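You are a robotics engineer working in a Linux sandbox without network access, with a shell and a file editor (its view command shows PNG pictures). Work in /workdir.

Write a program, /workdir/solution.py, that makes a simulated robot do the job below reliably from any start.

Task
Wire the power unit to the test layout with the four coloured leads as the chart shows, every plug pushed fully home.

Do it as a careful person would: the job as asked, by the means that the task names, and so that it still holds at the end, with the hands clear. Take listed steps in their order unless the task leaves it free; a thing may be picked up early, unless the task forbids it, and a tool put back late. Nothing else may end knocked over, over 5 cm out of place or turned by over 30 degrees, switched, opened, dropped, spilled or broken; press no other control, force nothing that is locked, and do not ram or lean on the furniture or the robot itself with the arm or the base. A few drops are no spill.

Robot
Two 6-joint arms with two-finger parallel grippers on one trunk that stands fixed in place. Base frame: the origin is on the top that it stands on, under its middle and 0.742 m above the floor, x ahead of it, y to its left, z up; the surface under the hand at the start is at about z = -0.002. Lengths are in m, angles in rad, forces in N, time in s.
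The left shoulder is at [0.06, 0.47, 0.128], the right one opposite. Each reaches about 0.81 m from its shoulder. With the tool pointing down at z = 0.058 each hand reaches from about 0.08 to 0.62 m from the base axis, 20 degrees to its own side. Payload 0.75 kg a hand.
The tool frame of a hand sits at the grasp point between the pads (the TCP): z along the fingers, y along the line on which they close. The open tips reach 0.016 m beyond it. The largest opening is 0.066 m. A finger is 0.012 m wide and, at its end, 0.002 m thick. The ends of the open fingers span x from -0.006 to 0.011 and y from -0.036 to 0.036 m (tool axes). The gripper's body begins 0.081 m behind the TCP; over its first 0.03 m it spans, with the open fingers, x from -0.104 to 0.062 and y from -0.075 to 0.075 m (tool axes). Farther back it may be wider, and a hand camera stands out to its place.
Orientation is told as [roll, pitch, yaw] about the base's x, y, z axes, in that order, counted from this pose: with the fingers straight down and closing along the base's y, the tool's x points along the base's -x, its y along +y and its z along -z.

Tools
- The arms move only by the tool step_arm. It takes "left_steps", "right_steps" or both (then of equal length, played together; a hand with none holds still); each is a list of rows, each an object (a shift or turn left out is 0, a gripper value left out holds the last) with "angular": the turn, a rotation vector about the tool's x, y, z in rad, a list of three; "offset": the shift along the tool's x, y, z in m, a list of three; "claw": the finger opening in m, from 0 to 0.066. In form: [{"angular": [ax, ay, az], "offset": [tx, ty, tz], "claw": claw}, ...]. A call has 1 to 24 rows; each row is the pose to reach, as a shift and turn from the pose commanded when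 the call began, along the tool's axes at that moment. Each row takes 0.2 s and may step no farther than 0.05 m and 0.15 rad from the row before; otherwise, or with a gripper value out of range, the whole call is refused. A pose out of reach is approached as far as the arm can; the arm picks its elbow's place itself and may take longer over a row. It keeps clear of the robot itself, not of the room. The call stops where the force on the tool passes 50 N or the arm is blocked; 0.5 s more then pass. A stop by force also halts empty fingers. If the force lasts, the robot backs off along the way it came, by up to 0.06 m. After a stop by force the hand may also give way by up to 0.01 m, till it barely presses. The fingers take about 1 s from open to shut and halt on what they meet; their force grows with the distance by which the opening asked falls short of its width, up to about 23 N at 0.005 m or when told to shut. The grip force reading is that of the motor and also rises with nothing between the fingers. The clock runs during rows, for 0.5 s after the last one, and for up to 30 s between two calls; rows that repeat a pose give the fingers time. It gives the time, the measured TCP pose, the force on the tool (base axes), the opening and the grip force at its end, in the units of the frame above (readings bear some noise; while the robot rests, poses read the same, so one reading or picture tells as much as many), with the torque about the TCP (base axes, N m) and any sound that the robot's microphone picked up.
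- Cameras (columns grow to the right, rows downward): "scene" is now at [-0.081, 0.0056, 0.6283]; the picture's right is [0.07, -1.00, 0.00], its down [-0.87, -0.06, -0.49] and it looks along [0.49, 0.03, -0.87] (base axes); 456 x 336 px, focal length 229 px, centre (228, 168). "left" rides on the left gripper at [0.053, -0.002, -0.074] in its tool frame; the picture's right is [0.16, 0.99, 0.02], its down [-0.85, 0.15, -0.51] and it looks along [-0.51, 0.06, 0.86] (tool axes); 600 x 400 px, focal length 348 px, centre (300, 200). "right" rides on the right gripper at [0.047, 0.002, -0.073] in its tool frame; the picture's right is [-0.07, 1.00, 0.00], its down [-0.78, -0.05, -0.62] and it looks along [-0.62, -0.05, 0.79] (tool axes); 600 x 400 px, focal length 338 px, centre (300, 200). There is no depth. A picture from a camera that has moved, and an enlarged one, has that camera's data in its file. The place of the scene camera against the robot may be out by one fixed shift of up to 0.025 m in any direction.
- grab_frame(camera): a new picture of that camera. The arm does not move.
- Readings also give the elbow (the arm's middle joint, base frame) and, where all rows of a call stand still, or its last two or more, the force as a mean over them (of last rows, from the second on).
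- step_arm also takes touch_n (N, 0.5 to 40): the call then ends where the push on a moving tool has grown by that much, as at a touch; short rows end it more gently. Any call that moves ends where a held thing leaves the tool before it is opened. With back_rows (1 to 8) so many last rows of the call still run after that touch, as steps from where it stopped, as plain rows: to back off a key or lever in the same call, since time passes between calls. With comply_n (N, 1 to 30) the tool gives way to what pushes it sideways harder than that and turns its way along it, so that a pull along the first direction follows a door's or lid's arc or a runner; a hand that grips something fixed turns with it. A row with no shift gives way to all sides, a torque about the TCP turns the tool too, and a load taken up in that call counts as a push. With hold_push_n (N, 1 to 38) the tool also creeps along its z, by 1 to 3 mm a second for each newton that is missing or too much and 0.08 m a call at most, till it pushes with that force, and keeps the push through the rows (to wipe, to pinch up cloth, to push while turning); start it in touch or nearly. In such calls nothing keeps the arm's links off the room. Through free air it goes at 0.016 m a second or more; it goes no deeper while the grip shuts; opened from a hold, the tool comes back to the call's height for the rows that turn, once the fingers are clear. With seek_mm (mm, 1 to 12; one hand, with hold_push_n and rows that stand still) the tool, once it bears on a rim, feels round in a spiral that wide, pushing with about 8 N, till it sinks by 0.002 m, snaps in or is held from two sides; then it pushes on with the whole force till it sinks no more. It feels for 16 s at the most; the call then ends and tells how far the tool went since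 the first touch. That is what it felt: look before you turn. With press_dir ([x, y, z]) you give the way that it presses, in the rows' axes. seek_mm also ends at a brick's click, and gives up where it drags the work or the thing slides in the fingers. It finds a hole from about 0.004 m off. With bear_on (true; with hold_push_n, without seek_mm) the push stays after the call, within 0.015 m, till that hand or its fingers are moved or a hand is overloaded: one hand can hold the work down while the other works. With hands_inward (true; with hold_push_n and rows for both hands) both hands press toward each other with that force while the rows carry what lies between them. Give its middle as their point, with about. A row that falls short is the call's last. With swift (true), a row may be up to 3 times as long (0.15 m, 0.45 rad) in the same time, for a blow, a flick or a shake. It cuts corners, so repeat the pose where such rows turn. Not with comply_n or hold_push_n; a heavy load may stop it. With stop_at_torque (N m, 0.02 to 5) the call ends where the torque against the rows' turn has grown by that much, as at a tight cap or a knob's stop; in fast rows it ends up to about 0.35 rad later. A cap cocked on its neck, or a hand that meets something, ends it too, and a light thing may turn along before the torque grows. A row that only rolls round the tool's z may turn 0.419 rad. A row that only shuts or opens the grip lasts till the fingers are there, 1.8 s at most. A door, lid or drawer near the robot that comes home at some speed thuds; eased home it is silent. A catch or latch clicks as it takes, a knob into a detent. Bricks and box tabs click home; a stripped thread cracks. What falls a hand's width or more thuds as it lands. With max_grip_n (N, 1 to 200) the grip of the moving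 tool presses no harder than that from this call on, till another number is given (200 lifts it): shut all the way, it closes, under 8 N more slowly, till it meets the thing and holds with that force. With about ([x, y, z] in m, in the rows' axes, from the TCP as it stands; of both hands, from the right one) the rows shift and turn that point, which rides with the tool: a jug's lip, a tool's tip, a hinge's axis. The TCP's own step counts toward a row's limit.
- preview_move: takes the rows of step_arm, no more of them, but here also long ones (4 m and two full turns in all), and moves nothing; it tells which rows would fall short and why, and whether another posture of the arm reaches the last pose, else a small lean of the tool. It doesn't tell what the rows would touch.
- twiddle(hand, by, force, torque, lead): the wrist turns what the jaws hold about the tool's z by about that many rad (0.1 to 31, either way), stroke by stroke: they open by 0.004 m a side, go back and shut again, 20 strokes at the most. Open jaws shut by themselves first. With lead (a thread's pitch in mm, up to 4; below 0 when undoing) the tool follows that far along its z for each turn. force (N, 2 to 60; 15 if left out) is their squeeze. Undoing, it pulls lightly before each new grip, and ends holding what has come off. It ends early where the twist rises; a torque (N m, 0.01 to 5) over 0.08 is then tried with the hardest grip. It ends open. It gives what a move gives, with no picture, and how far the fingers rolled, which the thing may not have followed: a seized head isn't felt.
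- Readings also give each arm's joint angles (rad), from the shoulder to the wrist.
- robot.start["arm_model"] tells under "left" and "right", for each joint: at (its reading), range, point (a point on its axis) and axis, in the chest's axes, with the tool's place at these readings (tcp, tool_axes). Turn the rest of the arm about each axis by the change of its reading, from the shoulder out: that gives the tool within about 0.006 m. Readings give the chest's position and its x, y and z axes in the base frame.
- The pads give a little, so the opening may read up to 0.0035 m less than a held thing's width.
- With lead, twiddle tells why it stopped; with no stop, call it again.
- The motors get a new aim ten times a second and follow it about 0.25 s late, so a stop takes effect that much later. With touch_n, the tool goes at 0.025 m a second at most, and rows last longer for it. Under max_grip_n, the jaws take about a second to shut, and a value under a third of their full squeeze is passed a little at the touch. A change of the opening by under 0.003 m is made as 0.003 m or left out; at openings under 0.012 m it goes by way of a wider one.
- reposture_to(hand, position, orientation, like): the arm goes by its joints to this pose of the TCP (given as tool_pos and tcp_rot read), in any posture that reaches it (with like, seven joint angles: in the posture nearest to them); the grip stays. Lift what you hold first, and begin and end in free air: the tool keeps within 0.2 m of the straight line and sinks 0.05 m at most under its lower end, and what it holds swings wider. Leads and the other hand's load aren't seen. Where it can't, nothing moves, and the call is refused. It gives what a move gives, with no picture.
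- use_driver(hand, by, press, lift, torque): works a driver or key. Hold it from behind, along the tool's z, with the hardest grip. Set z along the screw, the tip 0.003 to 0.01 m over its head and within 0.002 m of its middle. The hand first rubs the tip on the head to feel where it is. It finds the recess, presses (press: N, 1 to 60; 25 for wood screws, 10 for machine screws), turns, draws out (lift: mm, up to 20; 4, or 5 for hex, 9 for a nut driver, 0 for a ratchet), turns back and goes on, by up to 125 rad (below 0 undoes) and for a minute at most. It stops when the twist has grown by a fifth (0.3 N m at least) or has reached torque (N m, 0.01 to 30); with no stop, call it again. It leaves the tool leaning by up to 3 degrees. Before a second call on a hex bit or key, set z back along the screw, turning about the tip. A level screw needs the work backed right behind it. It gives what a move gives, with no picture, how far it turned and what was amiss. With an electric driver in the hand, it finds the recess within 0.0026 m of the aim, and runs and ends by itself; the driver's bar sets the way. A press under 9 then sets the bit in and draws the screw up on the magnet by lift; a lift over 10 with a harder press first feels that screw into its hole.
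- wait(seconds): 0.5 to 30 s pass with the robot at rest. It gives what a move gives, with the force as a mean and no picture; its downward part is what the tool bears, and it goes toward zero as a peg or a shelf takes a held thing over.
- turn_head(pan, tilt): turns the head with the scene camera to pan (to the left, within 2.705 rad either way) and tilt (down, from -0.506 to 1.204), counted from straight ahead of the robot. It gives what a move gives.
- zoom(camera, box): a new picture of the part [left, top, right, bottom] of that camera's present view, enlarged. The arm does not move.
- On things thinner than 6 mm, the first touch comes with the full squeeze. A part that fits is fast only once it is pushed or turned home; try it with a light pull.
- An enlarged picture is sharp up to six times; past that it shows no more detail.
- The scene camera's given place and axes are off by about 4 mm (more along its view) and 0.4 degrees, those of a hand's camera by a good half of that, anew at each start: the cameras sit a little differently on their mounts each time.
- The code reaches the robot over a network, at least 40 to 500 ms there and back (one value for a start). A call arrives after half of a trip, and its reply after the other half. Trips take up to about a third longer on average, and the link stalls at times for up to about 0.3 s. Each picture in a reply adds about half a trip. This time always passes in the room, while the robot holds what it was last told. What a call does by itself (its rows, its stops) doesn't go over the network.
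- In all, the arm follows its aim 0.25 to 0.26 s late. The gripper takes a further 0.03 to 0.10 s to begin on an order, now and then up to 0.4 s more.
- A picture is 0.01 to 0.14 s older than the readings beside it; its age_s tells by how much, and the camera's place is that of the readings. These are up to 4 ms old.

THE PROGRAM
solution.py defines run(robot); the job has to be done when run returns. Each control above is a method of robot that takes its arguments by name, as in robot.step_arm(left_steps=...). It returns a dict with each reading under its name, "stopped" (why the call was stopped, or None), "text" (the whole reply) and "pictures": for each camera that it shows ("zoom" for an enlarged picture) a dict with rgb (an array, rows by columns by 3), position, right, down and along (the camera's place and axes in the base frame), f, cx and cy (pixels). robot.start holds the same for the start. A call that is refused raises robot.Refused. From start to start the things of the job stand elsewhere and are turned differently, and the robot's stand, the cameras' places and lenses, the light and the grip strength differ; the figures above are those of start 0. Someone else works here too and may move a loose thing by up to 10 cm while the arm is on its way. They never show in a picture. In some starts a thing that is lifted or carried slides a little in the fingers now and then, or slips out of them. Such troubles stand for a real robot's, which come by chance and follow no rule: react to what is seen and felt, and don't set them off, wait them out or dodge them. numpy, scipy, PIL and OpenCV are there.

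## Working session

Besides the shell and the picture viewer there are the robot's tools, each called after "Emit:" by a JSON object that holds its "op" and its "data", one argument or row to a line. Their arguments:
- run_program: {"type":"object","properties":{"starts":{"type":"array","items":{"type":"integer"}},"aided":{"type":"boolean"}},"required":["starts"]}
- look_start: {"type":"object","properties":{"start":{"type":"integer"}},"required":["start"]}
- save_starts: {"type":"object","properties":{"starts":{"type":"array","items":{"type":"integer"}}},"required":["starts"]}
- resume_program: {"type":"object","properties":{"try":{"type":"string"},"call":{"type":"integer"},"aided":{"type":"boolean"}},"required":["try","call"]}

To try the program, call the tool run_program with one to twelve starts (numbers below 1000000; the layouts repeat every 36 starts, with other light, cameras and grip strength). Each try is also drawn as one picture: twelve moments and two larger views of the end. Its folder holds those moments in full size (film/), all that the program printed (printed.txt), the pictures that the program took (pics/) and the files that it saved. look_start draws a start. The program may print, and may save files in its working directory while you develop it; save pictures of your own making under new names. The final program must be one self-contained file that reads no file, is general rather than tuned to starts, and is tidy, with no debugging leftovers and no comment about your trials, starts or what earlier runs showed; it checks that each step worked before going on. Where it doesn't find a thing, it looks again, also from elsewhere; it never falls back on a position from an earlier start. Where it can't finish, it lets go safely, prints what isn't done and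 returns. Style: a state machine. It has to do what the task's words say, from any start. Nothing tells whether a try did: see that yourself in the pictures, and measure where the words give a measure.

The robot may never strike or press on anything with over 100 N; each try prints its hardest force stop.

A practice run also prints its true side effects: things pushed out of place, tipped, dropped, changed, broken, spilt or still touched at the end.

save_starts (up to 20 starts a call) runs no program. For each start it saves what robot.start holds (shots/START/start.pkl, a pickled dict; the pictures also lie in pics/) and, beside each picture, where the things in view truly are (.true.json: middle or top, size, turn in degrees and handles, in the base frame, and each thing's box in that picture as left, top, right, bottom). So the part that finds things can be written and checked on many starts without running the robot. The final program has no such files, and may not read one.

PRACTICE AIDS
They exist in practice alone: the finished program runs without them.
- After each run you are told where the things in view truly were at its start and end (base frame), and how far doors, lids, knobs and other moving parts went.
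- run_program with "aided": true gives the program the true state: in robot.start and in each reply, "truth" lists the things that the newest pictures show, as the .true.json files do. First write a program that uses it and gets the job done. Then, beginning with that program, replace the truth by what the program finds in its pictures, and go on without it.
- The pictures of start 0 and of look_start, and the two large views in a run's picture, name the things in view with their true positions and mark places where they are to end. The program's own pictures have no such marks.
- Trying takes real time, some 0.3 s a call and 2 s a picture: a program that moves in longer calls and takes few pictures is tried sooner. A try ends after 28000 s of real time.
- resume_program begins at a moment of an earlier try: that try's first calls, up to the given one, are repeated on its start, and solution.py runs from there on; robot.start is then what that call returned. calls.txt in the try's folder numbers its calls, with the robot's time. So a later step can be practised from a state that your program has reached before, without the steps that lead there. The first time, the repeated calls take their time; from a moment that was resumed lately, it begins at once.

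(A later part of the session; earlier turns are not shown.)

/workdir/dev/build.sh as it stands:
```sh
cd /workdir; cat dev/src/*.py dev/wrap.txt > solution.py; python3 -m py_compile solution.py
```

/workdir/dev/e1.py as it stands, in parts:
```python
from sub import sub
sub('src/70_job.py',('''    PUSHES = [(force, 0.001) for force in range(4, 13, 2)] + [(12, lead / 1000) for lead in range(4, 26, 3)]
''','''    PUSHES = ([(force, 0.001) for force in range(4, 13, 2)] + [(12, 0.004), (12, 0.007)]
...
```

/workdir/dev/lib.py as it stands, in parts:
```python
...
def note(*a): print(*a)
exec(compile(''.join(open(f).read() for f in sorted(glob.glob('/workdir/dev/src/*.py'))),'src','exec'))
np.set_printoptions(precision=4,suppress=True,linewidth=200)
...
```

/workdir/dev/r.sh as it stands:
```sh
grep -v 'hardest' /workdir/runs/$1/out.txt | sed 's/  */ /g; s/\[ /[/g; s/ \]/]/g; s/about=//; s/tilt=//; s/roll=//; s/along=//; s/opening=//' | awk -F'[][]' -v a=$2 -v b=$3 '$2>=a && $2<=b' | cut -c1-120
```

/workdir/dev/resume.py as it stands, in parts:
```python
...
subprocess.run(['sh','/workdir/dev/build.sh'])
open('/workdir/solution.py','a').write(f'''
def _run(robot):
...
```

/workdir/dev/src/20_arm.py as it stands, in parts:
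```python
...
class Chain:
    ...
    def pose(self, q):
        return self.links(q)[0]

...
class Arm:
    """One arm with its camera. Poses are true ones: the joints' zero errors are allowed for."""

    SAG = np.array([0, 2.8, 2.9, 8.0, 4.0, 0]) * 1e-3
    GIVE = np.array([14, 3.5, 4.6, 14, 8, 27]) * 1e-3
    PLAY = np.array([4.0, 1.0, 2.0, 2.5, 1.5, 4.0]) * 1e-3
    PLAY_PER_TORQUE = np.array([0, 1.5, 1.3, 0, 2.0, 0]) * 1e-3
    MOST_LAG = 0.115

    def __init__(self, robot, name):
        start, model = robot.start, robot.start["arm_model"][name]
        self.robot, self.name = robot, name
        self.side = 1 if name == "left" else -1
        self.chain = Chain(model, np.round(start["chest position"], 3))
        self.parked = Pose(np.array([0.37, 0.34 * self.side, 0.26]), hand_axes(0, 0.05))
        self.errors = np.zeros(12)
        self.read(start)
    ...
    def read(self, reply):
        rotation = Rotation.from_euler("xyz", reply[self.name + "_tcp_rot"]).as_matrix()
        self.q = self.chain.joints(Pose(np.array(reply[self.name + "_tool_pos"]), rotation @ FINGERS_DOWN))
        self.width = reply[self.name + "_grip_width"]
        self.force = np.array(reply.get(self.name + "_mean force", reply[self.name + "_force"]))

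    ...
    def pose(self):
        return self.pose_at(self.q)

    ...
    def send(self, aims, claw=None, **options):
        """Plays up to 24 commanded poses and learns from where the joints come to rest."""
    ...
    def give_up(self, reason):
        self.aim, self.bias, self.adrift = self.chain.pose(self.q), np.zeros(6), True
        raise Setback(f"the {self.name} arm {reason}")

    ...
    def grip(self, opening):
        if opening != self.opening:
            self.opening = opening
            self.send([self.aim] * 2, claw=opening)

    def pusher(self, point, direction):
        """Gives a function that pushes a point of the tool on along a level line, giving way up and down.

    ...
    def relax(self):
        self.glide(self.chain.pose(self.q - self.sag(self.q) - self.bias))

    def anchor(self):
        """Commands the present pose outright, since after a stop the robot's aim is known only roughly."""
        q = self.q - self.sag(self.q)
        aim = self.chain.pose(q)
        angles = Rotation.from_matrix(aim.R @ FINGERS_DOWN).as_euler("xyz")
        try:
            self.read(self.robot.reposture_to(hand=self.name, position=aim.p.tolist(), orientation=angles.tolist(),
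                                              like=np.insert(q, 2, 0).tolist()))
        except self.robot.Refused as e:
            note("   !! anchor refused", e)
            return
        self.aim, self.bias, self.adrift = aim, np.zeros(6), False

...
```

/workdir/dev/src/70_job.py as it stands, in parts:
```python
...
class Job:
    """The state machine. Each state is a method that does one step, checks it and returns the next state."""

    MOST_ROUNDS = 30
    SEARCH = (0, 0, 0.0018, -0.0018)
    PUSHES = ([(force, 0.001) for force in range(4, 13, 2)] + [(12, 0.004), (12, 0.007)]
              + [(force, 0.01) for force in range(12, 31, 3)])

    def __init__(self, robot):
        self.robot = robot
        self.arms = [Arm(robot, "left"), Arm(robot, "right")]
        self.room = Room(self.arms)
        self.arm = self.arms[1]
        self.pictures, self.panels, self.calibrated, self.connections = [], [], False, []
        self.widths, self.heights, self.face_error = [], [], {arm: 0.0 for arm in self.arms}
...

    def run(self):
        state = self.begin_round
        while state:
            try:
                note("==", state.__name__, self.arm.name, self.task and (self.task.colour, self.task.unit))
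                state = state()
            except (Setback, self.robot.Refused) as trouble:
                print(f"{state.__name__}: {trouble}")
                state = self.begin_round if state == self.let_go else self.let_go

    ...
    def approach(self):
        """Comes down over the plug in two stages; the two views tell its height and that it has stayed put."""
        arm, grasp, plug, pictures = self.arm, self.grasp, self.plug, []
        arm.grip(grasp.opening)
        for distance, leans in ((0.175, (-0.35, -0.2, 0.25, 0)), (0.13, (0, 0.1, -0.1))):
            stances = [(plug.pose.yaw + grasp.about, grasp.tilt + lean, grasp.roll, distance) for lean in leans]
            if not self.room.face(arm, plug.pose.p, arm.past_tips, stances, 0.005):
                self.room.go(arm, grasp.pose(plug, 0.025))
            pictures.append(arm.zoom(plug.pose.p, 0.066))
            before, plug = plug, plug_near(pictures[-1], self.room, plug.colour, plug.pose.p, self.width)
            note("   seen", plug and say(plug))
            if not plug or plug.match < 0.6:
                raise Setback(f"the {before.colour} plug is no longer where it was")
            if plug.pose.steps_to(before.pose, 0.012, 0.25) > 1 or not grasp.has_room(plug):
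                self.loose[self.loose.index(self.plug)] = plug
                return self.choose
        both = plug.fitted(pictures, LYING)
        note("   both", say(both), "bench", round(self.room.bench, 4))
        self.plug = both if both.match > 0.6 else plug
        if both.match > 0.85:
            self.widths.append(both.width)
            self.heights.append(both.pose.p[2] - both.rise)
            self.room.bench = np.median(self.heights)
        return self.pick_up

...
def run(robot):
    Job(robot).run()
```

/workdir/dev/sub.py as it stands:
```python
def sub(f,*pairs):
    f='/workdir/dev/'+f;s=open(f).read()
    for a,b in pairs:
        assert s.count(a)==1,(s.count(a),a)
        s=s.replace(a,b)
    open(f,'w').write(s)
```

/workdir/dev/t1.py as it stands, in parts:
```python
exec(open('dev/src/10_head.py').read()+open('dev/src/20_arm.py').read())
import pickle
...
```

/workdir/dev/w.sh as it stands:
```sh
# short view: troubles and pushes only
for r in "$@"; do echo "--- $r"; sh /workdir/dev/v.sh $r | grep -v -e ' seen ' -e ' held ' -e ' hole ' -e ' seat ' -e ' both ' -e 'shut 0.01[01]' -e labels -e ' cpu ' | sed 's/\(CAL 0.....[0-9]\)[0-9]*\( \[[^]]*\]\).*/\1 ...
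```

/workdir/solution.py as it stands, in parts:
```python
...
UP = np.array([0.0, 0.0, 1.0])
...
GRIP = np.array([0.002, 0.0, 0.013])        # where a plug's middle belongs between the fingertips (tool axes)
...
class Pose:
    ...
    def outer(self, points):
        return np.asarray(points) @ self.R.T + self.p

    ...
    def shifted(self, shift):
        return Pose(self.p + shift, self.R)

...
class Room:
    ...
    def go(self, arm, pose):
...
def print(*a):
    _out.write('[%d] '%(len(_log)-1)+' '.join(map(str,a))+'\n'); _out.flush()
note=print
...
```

Emit:
{"op": "resume_program", "data": {
  "try": "031_start159",
  "call": 251
}}

```text
start 159: the program ran to its end; ended at 942 s after 294 calls; force stops 0; side effects: none; picture: runs/035_start159/film.png
truly, at the start (base frame, m): red lead middle [0.258, 0.015, 0.002]; red plug middle [0.259, 0.314, 0.006], turned -36.0 degrees; red plug middle [0.258, -0.285, 0.006], turned -171.0 degrees; blue lead middle [0.21, 0.073, 0.002]; blue plug middle [0.234, 0.326, 0.006], turned 19.0 degrees; blue plug middle [0.211, -0.187, 0.006], turned 113.0 degrees; green lead middle [0.296, 0.094, 0.003]; green plug middle [0.37, 0.345, 0.006], turned 82.0 degrees; green plug middle [0.282, -0.18, 0.006], turned 117.0 degrees; yellow lead middle [0.086, 0.062, 0.002]; yellow plug middle [0.09, 0.325, 0.006], turned 114.0 degrees; yellow plug middle [0.123, -0.215, 0.006], turned 40.0 degrees; test layout chart middle [0.596, 0.045, 0.139], turned -97.0 degrees; grey model paint pot middle [0.602, -0.254, 0.023], turned 82.0 degrees; blue model paint pot middle [0.619, -0.318, 0.023], turned 19.0 degrees; yellow model paint pot middle [0.587, -0.369, 0.023], turned -51.0 degrees
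truly, at the end (base frame, m): red lead middle [0.283, 0.122, 0.011]; red plug middle [0.387, 0.36, 0.031], turned -176.0 degrees; red plug middle [0.337, -0.108, 0.031], turned -93.0 degrees; blue lead middle [0.23, 0.167, 0.01]; blue plug middle [0.382, 0.31, 0.031], turned 85.0 degrees; blue plug middle [0.35, 0.018, 0.032], turned -135.0 degrees; green lead middle [0.251, 0.061, 0.009]; green plug middle [0.376, 0.26, 0.031], turned -145.0 degrees; green plug middle [0.33, -0.171, 0.031], turned -39.0 degrees; yellow lead middle [0.212, 0.092, 0.012]; yellow plug middle [0.371, 0.209, 0.031], turned -146.0 degrees; yellow plug middle [0.344, -0.045, 0.032], turned -149.0 degrees; yellow model paint pot middle [0.587, -0.369, 0.023], turned -51.0 degrees; brown model paint pot middle [0.569, -0.44, 0.023], turned -78.0 degrees; grey model paint pot middle [0.602, -0.254, 0.023], turned 82.0 degrees; blue model paint pot middle [0.619, -0.318, 0.023], turned 19.0 degrees
```

```bash
cd /workdir/dev; for r in 035_start159; do echo "--- $r"; cat ../runs/$r/out.txt | cut -c1-200 | head -30; done
```

```text
--- 035_start159
[3] == push_home
[4]      push (4, 0.001) [ 6.   0.1 -0.3] [-4.  1.  0.] 
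[5]      push (6, 0.001) [ 6.   0.1 -0.4] [-8. -2. -1.] 
[6]      push (8, 0.001) [ 6.1 -0.  -0.2] [-9. -1. -0.] 
[7]      push (10, 0.001) [ 6.1 -0.  -0.2] [-10.   1.  -4.] 
[8]      push (12, 0.001) [ 6.1 -0.  -0.3] [-13.   0.  -3.] 
[9]      push (12, 0.004) [ 6.1 -0.1 -0.3] [-15.  -3.  -1.] 
[10]      push (12, 0.007) [ 6.1 -0.1 -0.2] [-15.  -4.  -2.] 
[11]      push (12, 0.01) [ 6.2 -0.1 -0.2] [-17.  -6.   0.] 
[12]      push (15, 0.01) [ 6.2 -0.1 -0.3] [-20.  -6.   1.] 
[13]      push (18, 0.01) [ 6.2 -0.2 -0.4] [-20.  -4.   1.] 
[14]      push (21, 0.01) [ 6.2 -0.2 -0.4] [-20.  -6.   1.] 
[15]      push (24, 0.01) [ 9.   0.1 -0.7] [-19.  -3.   3.] snap
[16]      push (24, 0.01) [ 9.1  0.1 -0.6] [-22. -10.  -1.] snap
[18]    held blue [ 2.9 -0.  -2.1] ypr [-0.6 15.3  0.3] w 12.23 m 0.86 0.011
[18]    PUSHED 0 True [ 0.4  0.1 -0.5] 0.0
[18] == release
[20]      settle [ 0.5 -1.1 -2.1] [ 0.  1. -1.] 0.5
[21]      settle [0.7 1.1 1.6] [-0.  0. -1.] 0.1
[22]    seat blue [-0.3 -0.3  0. ] 1.0
[22] == begin_round
[22] == scan_bench
[26]    spot yellow [ 0.12  -0.216  0.005] yellow [ 120.5 -216.9    6.6] ypr [-82.2   0.8   1.4] w 12.30 m 1.00
[32] == choose
[32]    option yellow Grasp(about=0, tilt=0.38, roll=0, along=-0.002, opening=0.027, crowded=False)
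[32] == approach
[35]    seen yellow [ 120.9 -217.4    6.8] ypr [-81.8   0.3   1.5] w 12.29 m 1.00
[37]    seen yellow [ 120.8 -216.9    6.8] ypr [-82.    0.1   0.7] w 12.26 m 1.00
[37]    both yellow [ 120.9 -217.9    5.9] ypr [-82.1   0.8   0.2] w 12.40 m 1.00 bench 0.0003
[37] == pick_up
```

```bash
cd /workdir/dev; python3 - <<'E'
from sub import sub
sub('src/20_arm.py',
('''            self.send([self.aim] * 2, claw=opening)
''','''            self.send([self.aim] * 2, claw=opening)
            if np.linalg.norm(self.force) > 6:
                self.relax()
'''))
sub('src/70_job.py',('range(12, 31, 3)','range(12, 40, 3)'))
E
cat > fault.txt <<'E'


# ---- development: self-made drops
_rng=np.random.default_rng()
def _drop(arm):
    note('   FAULT drop at',arm.pose.outer(GRIP))
    arm.send([arm.aim]*5,claw=0.03); arm.send([arm.aim.shifted(0.004*UP*k) for k in range(5)]); arm.send([arm.aim]*5,claw=0.0)
    arm.give_up('lost the held thing')
def _faulty(name,p,after):
    plain=getattr(Job,name)
    def f(self):
        self.faults=getattr(self,'faults',0)
        hit=self.faults<5 and _rng.random()<p
        self.faults+=hit
        if hit and not after: _drop(self.arm)
        r=plain(self)
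        if hit: _drop(self.arm)
        return r
    f.__name__=name; setattr(Job,name,f)
_faulty('carry',0.12,False);_faulty('line_up',0.2,False);_faulty('enter',0.2,False)
E
sh build.sh; cat fault.txt >> ../solution.py; cat v.sh
```

```text
grep -v -e settle -e ' push ' -e ' spot ' -e option -e 'hardest press' -e '== ' /workdir/runs/$1/out.txt | sed 's/  */ /g; s/\[ /[/g; s/ \]/]/g' | cut -c1-170
```

Emit:
{"op": "run_program", "data": {
  "starts": [180,181,182,184,185,186]
}}

```text
start 180: the program ran to its end; ended at 1356 s after 867 calls; force stops 0; side effects: none; picture: runs/036_start180/film.png
truly, at the start (base frame, m): red lead middle [0.216, -0.019, 0.002]; red plug middle [0.283, 0.249, 0.004], turned 52.0 degrees; red plug middle [0.215, -0.305, 0.004], turned 136.0 degrees; blue lead middle [0.245, 0.018, 0.001]; blue plug middle [0.17, 0.249, 0.004], turned 107.0 degrees; blue plug middle [0.288, -0.236, 0.004], turned 50.0 degrees; green lead middle [0.327, 0.135, 0.0]; green plug middle [0.307, 0.435, 0.004], turned -3.0 degrees; green plug middle [0.35, -0.165, 0.004], turned -175.0 degrees; yellow lead middle [0.211, 0.078, 0.001]; yellow plug middle [0.212, 0.367, 0.004], turned 54.0 degrees; yellow plug middle [0.165, -0.205, 0.004], turned 121.0 degrees; test layout chart middle [0.59, 0.073, 0.125], turned -86.0 degrees; grey model paint pot middle [0.607, -0.218, 0.02], turned 86.0 degrees
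truly, at the end (base frame, m): red lead middle [0.268, 0.096, 0.008]; red plug middle [0.331, 0.348, 0.032], turned -95.0 degrees; red plug middle [0.36, -0.128, 0.031], turned -14.0 degrees; blue lead middle [0.284, 0.079, 0.016]; blue plug middle [0.334, 0.294, 0.031], turned -87.0 degrees; blue plug middle [0.352, 0.007, 0.031], turned 93.0 degrees; green lead middle [0.307, 0.038, 0.011]; green plug middle [0.338, 0.241, 0.032], turned -98.0 degrees; green plug middle [0.365, -0.194, 0.032], turned -69.0 degrees; yellow lead middle [0.206, 0.046, 0.009]; yellow plug middle [0.341, 0.187, 0.031], turned -149.0 degrees; yellow plug middle [0.357, -0.06, 0.031], turned -13.0 degrees; yellow model paint pot middle [0.618, -0.345, 0.02], turned -57.0 degrees; grey model paint pot middle [0.607, -0.218, 0.02], turned 86.0 degrees; brown model paint pot middle [0.647, -0.399, 0.02], turned -91.0 degrees; blue model paint pot middle [0.676, -0.318, 0.02], turned 20.0 degrees

start 181: the program ran to its end; ended at 1551 s after 811 calls; force stops 0; side effects: none; picture: runs/036_start181/film.png
truly, at the start (base frame, m): red lead middle [0.287, -0.013, -0.007]; red plug middle [0.248, 0.285, -0.003], turned 0.0 degrees; red plug middle [0.329, -0.31, -0.003], turned -155.0 degrees; blue lead middle [0.101, -0.028, -0.007]; blue plug middle [0.021, 0.261, -0.003], turned -25.0 degrees; blue plug middle [0.182, -0.317, -0.003], turned 64.0 degrees; green lead middle [0.163, 0.012, -0.007]; green plug middle [0.09, 0.303, -0.003], turned -36.0 degrees; green plug middle [0.236, -0.279, -0.003], turned -106.0 degrees; yellow lead middle [0.149, 0.116, -0.005]; yellow plug middle [0.194, 0.395, -0.003], turned -11.0 degrees; yellow plug middle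 [0.098, -0.153, -0.003], turned 61.0 degrees; test layout chart middle [0.554, 0.096, 0.12], turned -86.0 degrees; grey model paint pot middle [0.574, -0.223, 0.015], turned 35.0 degrees
truly, at the end (base frame, m): red lead middle [0.225, 0.117, 0.0]; red plug middle [0.293, 0.365, 0.023], turned -157.0 degrees; red plug middle [0.329, -0.108, 0.023], turned -6.0 degrees; blue lead middle [0.169, 0.139, 0.002]; blue plug middle [0.297, 0.313, 0.023], turned -94.0 degrees; blue plug middle [0.319, 0.024, 0.023], turned -32.0 degrees; green lead middle [0.211, 0.033, 0.002]; green plug middle [0.301, 0.26, 0.024], turned 9.0 degrees; green plug middle [0.334, -0.173, 0.023], turned 1.0 degrees; yellow lead middle [0.175, 0.097, 0.002]; yellow plug middle [0.305, 0.208, 0.023], turned 176.0 degrees; yellow plug middle [0.324, -0.042, 0.023], turned -42.0 degrees; blue model paint pot middle [0.595, -0.287, 0.015], turned 23.0 degrees; grey model paint pot middle [0.574, -0.223, 0.015], turned 35.0 degrees; brown model paint pot middle [0.611, -0.405, 0.015], turned -74.0 degrees; test layout chart middle [0.554, 0.096, 0.12], turned -86.0 degrees

start 182: the program ran to its end; ended at 1373 s after 864 calls; force stops 0; side effects: none; picture: runs/036_start182/film.png
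truly, at the start (base frame, m): red lead middle [0.384, -0.048, -0.003]; red plug middle [0.38, 0.252, 0.001], turned -11.0 degrees; red plug middle [0.39, -0.347, 0.001], turned -157.0 degrees; blue lead middle [0.142, -0.093, -0.003]; blue plug middle [0.143, 0.18, 0.001], turned 39.0 degrees; blue plug middle [0.184, -0.361, 0.001], turned 127.0 degrees; green lead middle [0.334, 0.027, -0.003]; green plug middle [0.363, 0.302, 0.001], turned 138.0 degrees; green plug middle [0.313, -0.262, 0.001], turned 154.0 degrees; yellow lead middle [0.267, 0.02, -0.003]; yellow plug middle [0.251, 0.319, 0.001], turned 9.0 degrees; yellow plug middle [0.283, -0.279, 0.001], turned -161.0 degrees; test layout chart middle [0.647, 0.069, 0.131], turned -89.0 degrees; grey model paint pot middle [0.659, -0.207, 0.019], turned 34.0 degrees
truly, at the end (base frame, m): red lead middle [0.32, 0.108, 0.007]; red plug middle [0.396, 0.355, 0.028], turned -96.0 degrees; red plug middle [0.405, -0.118, 0.027], turned -82.0 degrees; blue lead middle [0.26, 0.138, 0.009]; blue plug middle [0.397, 0.303, 0.028], turned -5.0 degrees; blue plug middle [0.402, 0.013, 0.028], turned -159.0 degrees; green lead middle [0.305, 0.017, 0.005]; green plug middle [0.398, 0.251, 0.028], turned -127.0 degrees; green plug middle [0.406, -0.183, 0.027], turned -48.0 degrees; yellow lead middle [0.264, 0.102, 0.005]; yellow plug middle [0.399, 0.2, 0.028], turned 88.0 degrees; yellow plug middle [0.404, -0.053, 0.028], turned 72.0 degrees; blue model paint pot middle [0.671, -0.309, 0.019], turned 49.0 degrees; grey model paint pot middle [0.659, -0.207, 0.019], turned 34.0 degrees; brown model paint pot middle [0.689, -0.396, 0.019], turned -84.0 degrees; yellow model paint pot middle [0.704, -0.352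, 0.019], turned -34.0 degrees

start 184: the program ran to its end; ended at 1653 s after 1032 calls; force stops 0; side effects: none; picture: runs/036_start184/film.png
truly, at the start (base frame, m): red lead middle [0.327, -0.044, -0.002]; red plug middle [0.298, 0.246, 0.001], turned 27.0 degrees; red plug middle [0.36, -0.323, 0.001], turned -23.0 degrees; blue lead middle [0.178, -0.092, -0.003]; blue plug middle [0.17, 0.188, 0.001], turned 93.0 degrees; blue plug middle [0.193, -0.377, 0.001], turned 83.0 degrees; green lead middle [0.339, 0.03, -0.003]; green plug middle [0.295, 0.305, 0.001], turned 56.0 degrees; green plug middle [0.375, -0.239, 0.001], turned 81.0 degrees; yellow lead middle [0.147, 0.019, -0.003]; yellow plug middle [0.065, 0.264, 0.001], turned 86.0 degrees; yellow plug middle [0.259, -0.238, 0.001], turned 118.0 degrees; test layout chart middle [0.612, 0.125, 0.131], turned -84.0 degrees
truly, at the end (base frame, m): red lead middle [0.283, 0.129, 0.006]; red plug middle [0.343, 0.383, 0.027], turned 97.0 degrees; red plug middle [0.396, -0.086, 0.026], turned -14.0 degrees; blue lead middle [0.29, 0.109, 0.01]; blue plug middle [0.349, 0.332, 0.027], turned 156.0 degrees; blue plug middle [0.382, 0.042, 0.027], turned -121.0 degrees; green lead middle [0.285, 0.048, 0.007]; green plug middle [0.354, 0.281, 0.027], turned 97.0 degrees; green plug middle [0.404, -0.15, 0.026], turned -26.0 degrees; yellow lead middle [0.236, 0.098, 0.004]; yellow plug middle [0.36, 0.23, 0.027], turned -130.0 degrees; test layout chart middle [0.612, 0.125, 0.131], turned -84.0 degrees; brown model paint pot middle [0.673, -0.333, 0.018], turned -22.0 degrees; grey model paint pot middle [0.671, -0.201, 0.018], turned 65.0 degrees; blue model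 paint pot middle [0.719, -0.245, 0.018], turned 18.0 degrees; yellow model paint pot middle [0.729, -0.3, 0.018], turned -27.0 degrees

start 185: the program ran to its end; ended at 1361 s after 754 calls; force stops 0; side effects: none; picture: runs/036_start185/film.png
truly, at the start (base frame, m): red lead middle [0.328, -0.008, -0.003]; red plug middle [0.376, 0.29, 0.001], turned -90.0 degrees; red plug middle [0.278, -0.305, 0.001], turned -91.0 degrees; blue lead middle [0.117, -0.007, -0.003]; blue plug middle [0.159, 0.288, 0.001], turned -39.0 degrees; blue plug middle [0.158, -0.272, 0.001], turned 55.0 degrees; green lead middle [0.306, 0.116, -0.003]; green plug middle [0.333, 0.414, 0.001], turned 42.0 degrees; green plug middle [0.28, -0.183, 0.001], turned 174.0 degrees; yellow lead middle [0.167, 0.088, -0.003]; yellow plug middle [0.203, 0.341, 0.001], turned 67.0 degrees; yellow plug middle [0.188, -0.188, 0.001], turned -132.0 degrees; test layout chart middle [0.607, 0.041, 0.118], turned -96.0 degrees
truly, at the end (base frame, m): red lead middle [0.293, 0.122, 0.005]; red plug middle [0.4, 0.357, 0.028], turned 106.0 degrees; red plug middle [0.346, -0.116, 0.028], turned 4.0 degrees; blue lead middle [0.253, 0.117, 0.008]; blue plug middle [0.393, 0.303, 0.028], turned -154.0 degrees; blue plug middle [0.361, 0.017, 0.028], turned 30.0 degrees; green lead middle [0.252, 0.039, 0.006]; green plug middle [0.388, 0.25, 0.028], turned 94.0 degrees; green plug middle [0.339, -0.184, 0.028], turned -49.0 degrees; yellow lead middle [0.233, 0.109, 0.005]; yellow plug middle [0.381, 0.197, 0.028], turned -145.0 degrees; yellow plug middle [0.354, -0.049, 0.028], turned -24.0 degrees; brown model paint pot middle [0.564, -0.421, 0.017],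 turned -56.0 degrees; blue model paint pot middle [0.588, -0.346, 0.017], turned 9.0 degrees; grey model paint pot middle [0.604, -0.282, 0.017], turned 52.0 degrees; yellow model paint pot middle [0.627, -0.383, 0.017], turned -17.0 degrees

start 186: the program ran to its end; ended at 1349 s after 770 calls; force stops 0; side effects: none; picture: runs/036_start186/film.png
truly, at the start (base frame, m): red lead middle [0.261, 0.0, -0.003]; red plug middle [0.303, 0.286, 0.001], turned 102.0 degrees; red plug middle [0.27, -0.295, 0.001], turned 64.0 degrees; blue lead middle [0.199, 0.051, -0.003]; blue plug middle [0.249, 0.306, 0.001], turned -147.0 degrees; blue plug middle [0.201, -0.235, 0.001], turned 13.0 degrees; green lead middle [0.292, 0.096, -0.003]; green plug middle [0.28, 0.397, 0.001], turned 55.0 degrees; green plug middle [0.308, -0.204, 0.001], turned -167.0 degrees; yellow lead middle [0.333, 0.214, -0.003]; yellow plug middle [0.348, 0.492, 0.001], turned -24.0 degrees; yellow plug middle [0.313, -0.067, 0.001], turned 75.0 degrees; test layout chart middle [0.599, 0.099, 0.118], turned -93.0 degrees; grey model paint pot middle [0.584, -0.223, 0.02], turned 55.0 degrees
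truly, at the end (base frame, m): red lead middle [0.281, 0.143, 0.015]; red plug middle [0.381, 0.383, 0.028], turned 86.0 degrees; red plug middle [0.347, -0.093, 0.028], turned -92.0 degrees; blue lead middle [0.224, 0.198, 0.007]; blue plug middle [0.377, 0.329, 0.028], turned -172.0 degrees; blue plug middle [0.356, 0.043, 0.028], turned -53.0 degrees; green lead middle [0.261, 0.073, 0.004]; green plug middle [0.373, 0.275, 0.028], turned -173.0 degrees; green plug middle [0.342, -0.161, 0.028], turned -49.0 degrees; yellow lead middle [0.229, 0.115, 0.006]; yellow plug middle [0.369, 0.221, 0.028], turned -97.0 degrees; yellow plug middle [0.351, -0.025, 0.028], turned -39.0 degrees; yellow model paint pot middle [0.596, -0.337, 0.02], turned -57.0 degrees; grey model paint pot middle [0.584, -0.223, 0.02], turned 55.0 degrees; blue model paint pot middle [0.638, -0.308, 0.02], turned 8.0 degrees; brown model paint pot middle [0.625, -0.432, 0.02], turned -116.0 degrees
```

```bash
cd /workdir; sh dev/w.sh $(cd runs; ls -d 036*) | grep -v -e ' shut ' -e '^ok' -e serve -e CAL -e 'lost the held'
```

```text
--- 036_start180
[130] lay at [0.275 -0.115 0.0036] -1.029445449974638
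[166] FAULT drop at [0.3276 -0.003 0.0697]
[202] FAULT drop at [0.3298 -0.0035 0.0693]
[238] FAULT drop at [0.328 -0.0024 0.0707]
[277] FAULT drop at [0.3367 -0.1366 0.031]
[367] FAULT drop at [0.1676 -0.2092 0.0643]
[389] drag [0.2963 -0.093 0.0135] [0.227 -0.2358 0.0412]
[405] !! stopped in row 10 (right hand): the force on the tool changed by as much as was asked; the commanded pose now lies on the
[405] drag_clear: the right arm stopped in row 10 (right hand): the force on the tool changed by as much as was asked; the command
[542] lay at [0.29 -0.265 0.004] 0.0
[561] drag [0.2596 -0.2557 0.0136] [0.3186 -0.3615 0.0407]
[867] All four leads are wired as the chart shows.
--- 036_start181
[126] lay at [0.335 -0.37 -0.0055] -0.9756442262610081
[266] FAULT drop at [0.1814 -0.3195 0.0569]
[359] lay at [0.335 -0.4 -0.0043] -1.1
[381] drag [0.3205 -0.3739 0.0055] [0.2893 -0.329 0.0326]
[473] lay at [0.245 0.245 -0.0044] 1.1
[563] FAULT drop at [0.2812 0.1997 0.0548]
[651] FAULT drop at [0.28 0.2505 0.0559]
[734] lay at [0.14 0.2 -0.005] 1.1
[811] All four leads are wired as the chart shows.
--- 036_start182
[230] FAULT drop at [0.3784 -0.0561 0.0669]
[251] drag [0.3306 -0.1057 0.0118] [0.2754 -0.2472 0.0386]
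[298] FAULT drop at [0.1879 -0.365 0.0642]
[318] drag [0.3 -0.2354 0.0119] [0.2723 -0.2782 0.0387]
[349] drag [0.2794 -0.2764 0.0119] [0.3348 -0.3422 0.0389]
[426] drag [0.1917 -0.3445 0.0108] [0.3195 -0.2764 0.038]
[473] FAULT drop at [0.375 0.0121 0.069]
[474] !! heard: thud
[491] drag [0.3569 -0.003 0.0121] [0.314 -0.135 0.0394]
[698] FAULT drop at [0.3792 0.1997 0.0273]
[737] FAULT drop at [0.3781 0.2004 0.0274]
[864] All four leads are wired as the chart shows.
--- 036_start184
[129] FAULT drop at [0.3755 -0.1523 0.051]
[327] FAULT drop at [0.351 0.0374 0.0625]
[350] drag [0.3142 -0.1041 0.0093] [0.1414 -0.1895 0.0308]
[383] drag [0.2487 -0.1161 0.0093] [0.2048 -0.0113 0.0365]
[395] drag_clear: the fingers did not close on the blue cord
[410] drag [0.2523 -0.1466 0.0093] [0.181 0.017 0.038]
[510] FAULT drop at [0.2967 0.3092 0.0544]
[544] lay at [0.29 0.32 -0.001] 1.1
[682] lay at [0.14 0.2 -0.002] 1.1
[720] FAULT drop at [0.3359 0.2221 0.0617]
[755] FAULT drop at [0.336 0.2247 0.0569]
[774] drag [0.301 0.2359 0.0079] [0.3117 0.1004 0.0349]
[880] drag [0.2142 0.1725 0.0077] [0.3312 0.0808 0.0392]
[913] drag [0.3158 0.1873 0.0077] [0.2249 0.1103 0.0287]
[958] lay at [0.23 0.17 -0.0021] 1.1
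[1032] All four leads are wired as the chart shows.
--- 036_start185
[226] FAULT drop at [0.3293 -0.0474 0.0678]
[247] drag [0.2444 -0.0714 0.0095] [0.1402 -0.1768 0.0369]
[333] drag [0.1998 -0.1548 0.0096] [0.2583 -0.0406 0.0367]
[574] drag [0.253 0.0783 0.0099] [0.1436 -0.065 0.0376]
[586] !! stopped in row 8 (left hand): the force on the tool changed by as much as was asked; the commanded pose now lies on the r
[586] drag_clear: the left arm stopped in row 8 (left hand): the force on the tool changed by as much as was asked; the commanded 
[603] drag [0.2581 0.1007 0.0099] [0.3158 -0.0028 0.0377]
[633] drag [0.3236 0.0479 0.0109] [0.2321 0.1333 0.0383]
[664] drag [0.2445 0.1241 0.0099] [0.2633 0.033 0.0374]
[754] All four leads are wired as the chart shows.
--- 036_start186
[129] FAULT drop at [0.3217 -0.1596 0.0304]
[166] FAULT drop at [0.3183 -0.1566 0.0618]
[254] FAULT drop at [0.3177 -0.1558 0.0615]
[274] drag [0.2909 -0.1731 0.012] [0.2738 -0.1217 0.0393]
[321] FAULT drop at [0.3241 -0.0939 0.0677]
[356] FAULT drop at [0.3248 -0.0977 0.0635]
[687] drag [0.2375 0.2012 0.012] [0.1385 0.1988 0.0393]
[770] All four leads are wired as the chart shows.
```

```bash
cd /workdir/dev; cat pp.py; sh r.sh 036_start184 1000 1040
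```

```text
import sys
from lib import *
run=sys.argv[1];cols=int(sys.argv[2]);sc=float(sys.argv[3]);want=[int(x) for x in sys.argv[4:]]
L=load(run);ims=[]
for i in want:
    for c,p in L[i][2]['pictures'].items():
        ims.append(label(np.ascontiguousarray(p['rgb'][::-1,::-1]),i))
show(ims,cols,sc)
[1000] push (4, 0.001) [2.4 -0.1 -0.2] [-6. 1. 2.] 
[1001] push (6, 0.001) [3.4 -0.1 -0.2] [-9. 1. 3.] 
[1002] push (8, 0.001) [3.8 0.1 -0.1] [-12. 2. 3.] 
[1003] push (10, 0.001) [4.3 0.1 -0.] [-14. 2. 2.] 
[1004] push (12, 0.001) [5. -0. -0.2] [-15. 2. 1.] 
[1005] push (12, 0.004) [6.4 -0.2 -0.3] [-17. 2. 2.] 
[1006] push (12, 0.007) [9.2 0. -0.3] [-21. 4. 6.] snap
[1007] push (12, 0.007) [9.2 -0.1 -0.5] [-25. 5. 6.] snap
[1009] held green [1.7 -0.4 -1.4] ypr [1.2 20.4 0.9] w 12.29 m 0.77 0.0112
[1009] PUSHED 0 True [0.9 -0. -0.1] -0.8
[1009] == release left ('green', 'power unit')
[1011] settle [1.3 1. 1.8] [-0. 0. -1.] 0.6
[1012] settle [0.4 0.3 -0.1] [0. 0. -1.] 0.4
[1013] seat green [-0.4 -0.4 0.] 0.99
[1013] == begin_round left ('green', 'power unit')
[1013] == check_socket left ('green', 'power unit')
[1016] seat yellow [-0.1 -0.1 0.] 1.0
[1016] == check_socket left ('yellow', 'power unit')
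[1018] seat green [-0.4 -0.1 0.] 1.0
[1018] == check_socket left ('green', 'power unit')
[1020] seat blue [-0.4 -0.3 0.] 1.0
[1020] == check_socket left ('blue', 'power unit')
[1022] seat red [-1. -0.1 0.] 1.0
[1022] == check_socket left ('red', 'power unit')
[1025] seat green [-0.4 -0.2 0.] 1.0
[1025] == check_socket right ('green', 'test layout')
[1027] seat red [-0.5 0.4 0.] 1.0
[1027] == check_socket right ('red', 'test layout')
[1029] seat yellow [0. 0.2 0.1] 1.0
[1029] == check_socket right ('yellow', 'test layout')
[1031] seat blue [-0. -0.2 0.] 1.0
[1031] == begin_round right ('blue', 'test layout')
[1031] == finish right ('blue', 'test layout')
[1032] All four leads are wired as the chart shows.
[1032] cpu 72.212880982
```

View /workdir/runs/036_start184/film.png

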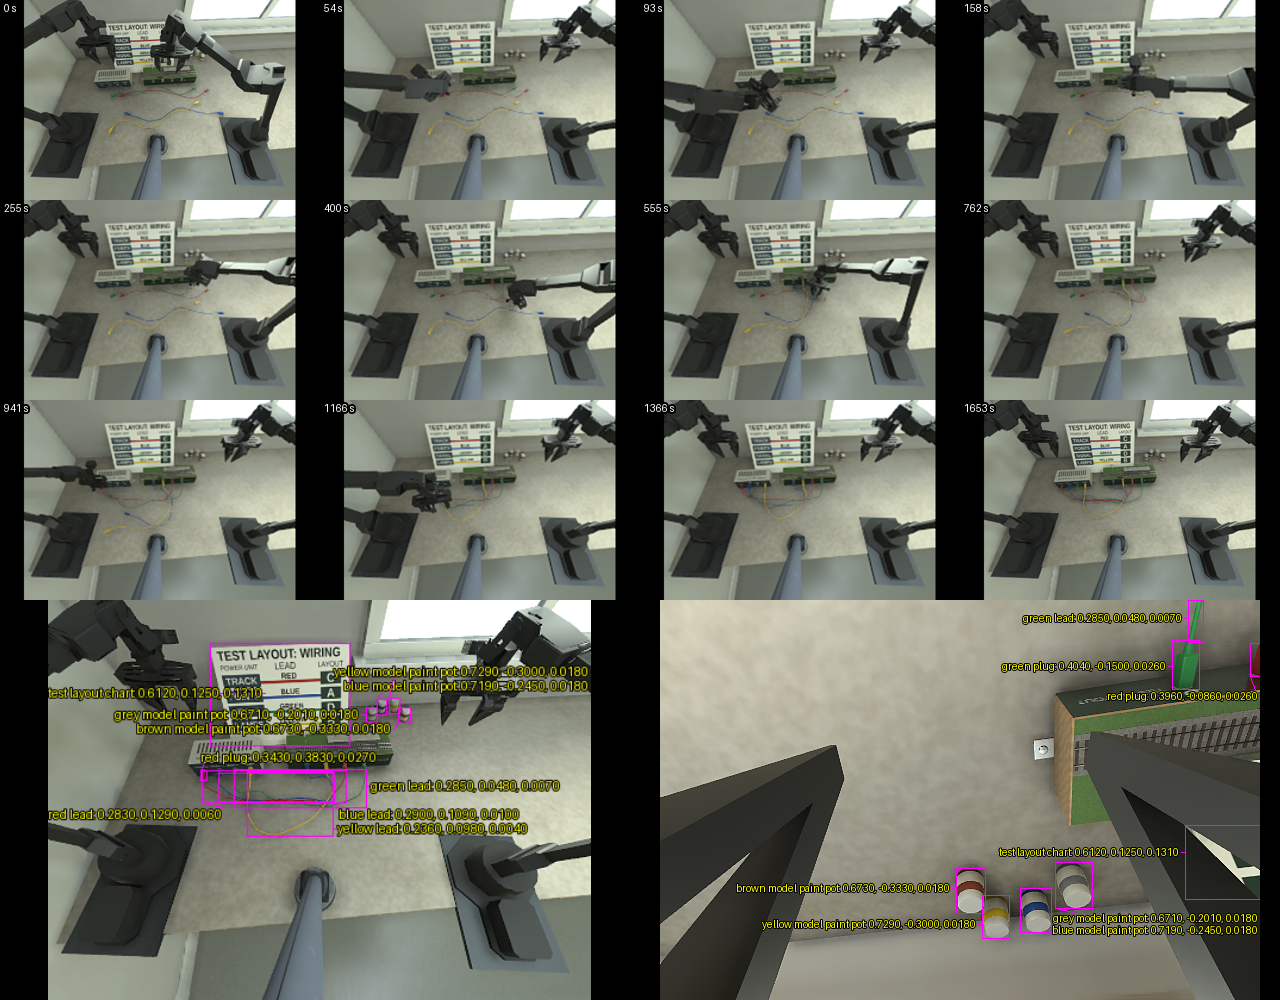

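```bash
cd /workdir/dev; python3 - <<'E'
from sub import sub
sub('src/70_job.py',
('MOST_ROUNDS = 30','MOST_ROUNDS = 60'),
('''    SEARCH = (0, 0, 0.0018, -0.0018)
''','''    SEARCH = (0, 0, 0.0018, -0.0018)    # how far over the hole's middle the pin is aimed, miss after miss
'''),
('''            except (Setback, self.robot.Refused) as trouble:
                print(f"{state.__name__}: {trouble}")''','''            except (Setback, self.robot.Refused, ValueError, cv2.error) as trouble:
                print(f"{state.__name__}: {trouble}")'''),
('''    def run(self):
        state = self.begin_round
''','''    def run(self):
        """After any trouble, be it a failed check, a refused move or a fit that breaks down, the hand lets go."""
        state = self.begin_round
'''),
('''                self.loose[self.loose.index(self.plug)] = plug
                return self.choose
''','''                self.loose[self.loose.index(self.plug)] = plug
                return self.choose if self.task.attempts < 20 else self.begin_round
'''))
sub('src/20_arm.py',
('''    SAG = np.array([0, 2.8, 2.9, 8.0, 4.0, 0]) * 1e-3
    GIVE = np.array([14, 3.5, 4.6, 14, 8, 27]) * 1e-3
    PLAY = np.array([4.0, 1.0, 2.0, 2.5, 1.5, 4.0]) * 1e-3
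    PLAY_PER_TORQUE = np.array([0, 1.5, 1.3, 0, 2.0, 0]) * 1e-3
    MOST_LAG = 0.115
''','''    SAG = np.array([0, 2.8, 2.9, 8.0, 4.0, 0]) * 1e-3               # of each joint, per N m of the arm's weight
    GIVE = np.array([14, 3.5, 4.6, 14, 8, 27]) * 1e-3               # per N m of a push
    PLAY = np.array([4.0, 1.0, 2.0, 2.5, 1.5, 4.0]) * 1e-3          # how far friction holds it off its command
    PLAY_PER_TORQUE = np.array([0, 1.5, 1.3, 0, 2.0, 0]) * 1e-3
    MOST_LAG = 0.115                                                # a joint that trails much more counts as blocked
'''))
E
cat > final.py <<'E'
"""writes the final solution.py: the sources without development calls"""
import glob,re,ast,collections
s=''.join(open(f).read() for f in sorted(glob.glob('/workdir/dev/src/*.py')))
s=''.join(l for l in s.splitlines(True) if not re.match(r'\s*(note|keep)\(',l)).replace('Refused as e:','Refused:').rstrip('\n')+'\n'
open('/workdir/solution.py','w').write(s);open('/workdir/dev/final_solution.py','w').write(s)
t=ast.parse(s)
for i,l in enumerate(s.splitlines(),1):
    if len(l)>120 or l!=l.rstrip(): print('long',i,len(l))
use=collections.Counter(n.id for n in ast.walk(t) if isinstance(n,ast.Name) and isinstance(n.ctx,ast.Load))
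use.update(n.attr for n in ast.walk(t) if isinstance(n,ast.Attribute) and isinstance(n.ctx,ast.Load))
for n in ast.walk(t):
    names=[n.name] if isinstance(n,(ast.FunctionDef,ast.ClassDef)) else [(a.asname or a.name) for a in n.names] if isinstance(n,(ast.Import,ast.ImportFrom)) else [n.attr] if isinstance(n,ast.Attribute) else [n.id] if isinstance(n,ast.Name) else []
    for x in names:
        if not use[x] and not x.startswith('_'): print('unused',x,n.lineno)
    if isinstance(n,ast.FunctionDef):
        ld={m.id for m in ast.walk(n) if isinstance(m,ast.Name) and isinstance(m.ctx,ast.Load)}
        st={m.id for m in ast.walk(n) if isinstance(m,ast.Name) and isinstance(m.ctx,ast.Store)}|{a.arg for a in n.args.args}
        if st-ld-{'_'}: print('unused local',n.name,st-ld-{'_'})
import builtins
defined={n.id for n in ast.walk(t) if isinstance(n,ast.Name) and isinstance(n.ctx,ast.Store)}|{n.name for n in ast.walk(t) if isinstance(n,(ast.FunctionDef,ast.ClassDef,ast.ExceptHandler))}|{n.arg for n in ast.walk(t) if isinstance(n,ast.arg)}|{(a.asname or a.name) for n in ast.walk(t) if isinstance(n,(ast.Import,ast.ImportFrom)) for a in n.names}|set(dir(builtins))
print('undefined',{n.id for n in ast.walk(t) if isinstance(n,ast.Name)}-defined,'lines',s.count('\n'))
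E
python3 final.py; grep -n '#' ../solution.py | cut -c1-150
```

```text
unused local read_chart {'words'}
undefined set() lines 1599
17:PAD_GIVE = 0.0011                           # by so much the opening reads less than a held plug's width
18:GRIP = np.array([0.002, 0.0, 0.013])        # where a plug's middle belongs between the fingertips (tool axes)
19:BETWEEN = np.array([-0.6, 0.0, 0.8])        # a line of sight between the fingers (tool axes)
20:BEYOND = np.array([-0.28, 0.0, 0.96])       # one beyond their tips, where the whole width is in view
21:LEADS = {"red": (3, 0.68), "blue": (223, 0.72), "green": (141, 0.54), "yellow": (50, 0.68)}  # hue, saturation
22:LIFT = 0.065                                # how high plugs are carried
23:CORD_REACH = 0.49                           # how far from its other end a plug is laid at most
25:SOCKET_HEIGHT = 0.034                       # of the sockets over the bench that their units stand on
28:# ---------------------------------------------------------------- geometry
101:# ---------------------------------------------------------------- arms
167:    SAG = np.array([0, 2.8, 2.9, 8.0, 4.0, 0]) * 1e-3               # of each joint, per N m of the arm's weight
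168:    GIVE = np.array([14, 3.5, 4.6, 14, 8, 27]) * 1e-3               # per N m of a push
169:    PLAY = np.array([4.0, 1.0, 2.0, 2.5, 1.5, 4.0]) * 1e-3          # how far friction holds it off its command
171:    MOST_LAG = 0.115                                                # a joint that trails much more counts as blocked
408:# ---------------------------------------------------------------- sockets
549:# ---------------------------------------------------------------- free space
600:        # Till the units have been found, the arms keep out of all the space where they and the wall may stand.
700:# ---------------------------------------------------------------- plugs and cords
702:# How far a plug may stray from a guess: along and about its own x, y, z, and in size.
737:    roll: float = 0.0           # how far a twisted cord or a grip by the edges turns the body about its length
738:    match: float = 0.0          # the share of its outline that the pictures bear out
739:    beside: np.ndarray = None   # points of the leads that lie round it
891:# ---------------------------------------------------------------- chart
956:# ---------------------------------------------------------------- grasps
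970:    crowded: bool = False       # whether cords may lie in the fingers' way
1041:# ---------------------------------------------------------------- the job
1050:    side: int               # 1 for the unit on the left, -1 for the one on the right
1051:    fetcher: Arm            # the arm that is to pick the plug up next
1052:    arm: Arm                # the arm that reaches the socket
1053:    tilts: list             # and the tilts of its fingers that will do
1062:    SEARCH = (0, 0, 0.0018, -0.0018)    # how far over the hole's middle the pin is aimed, miss after miss
1087:    # ---- helpers
1223:    # ---- states
```

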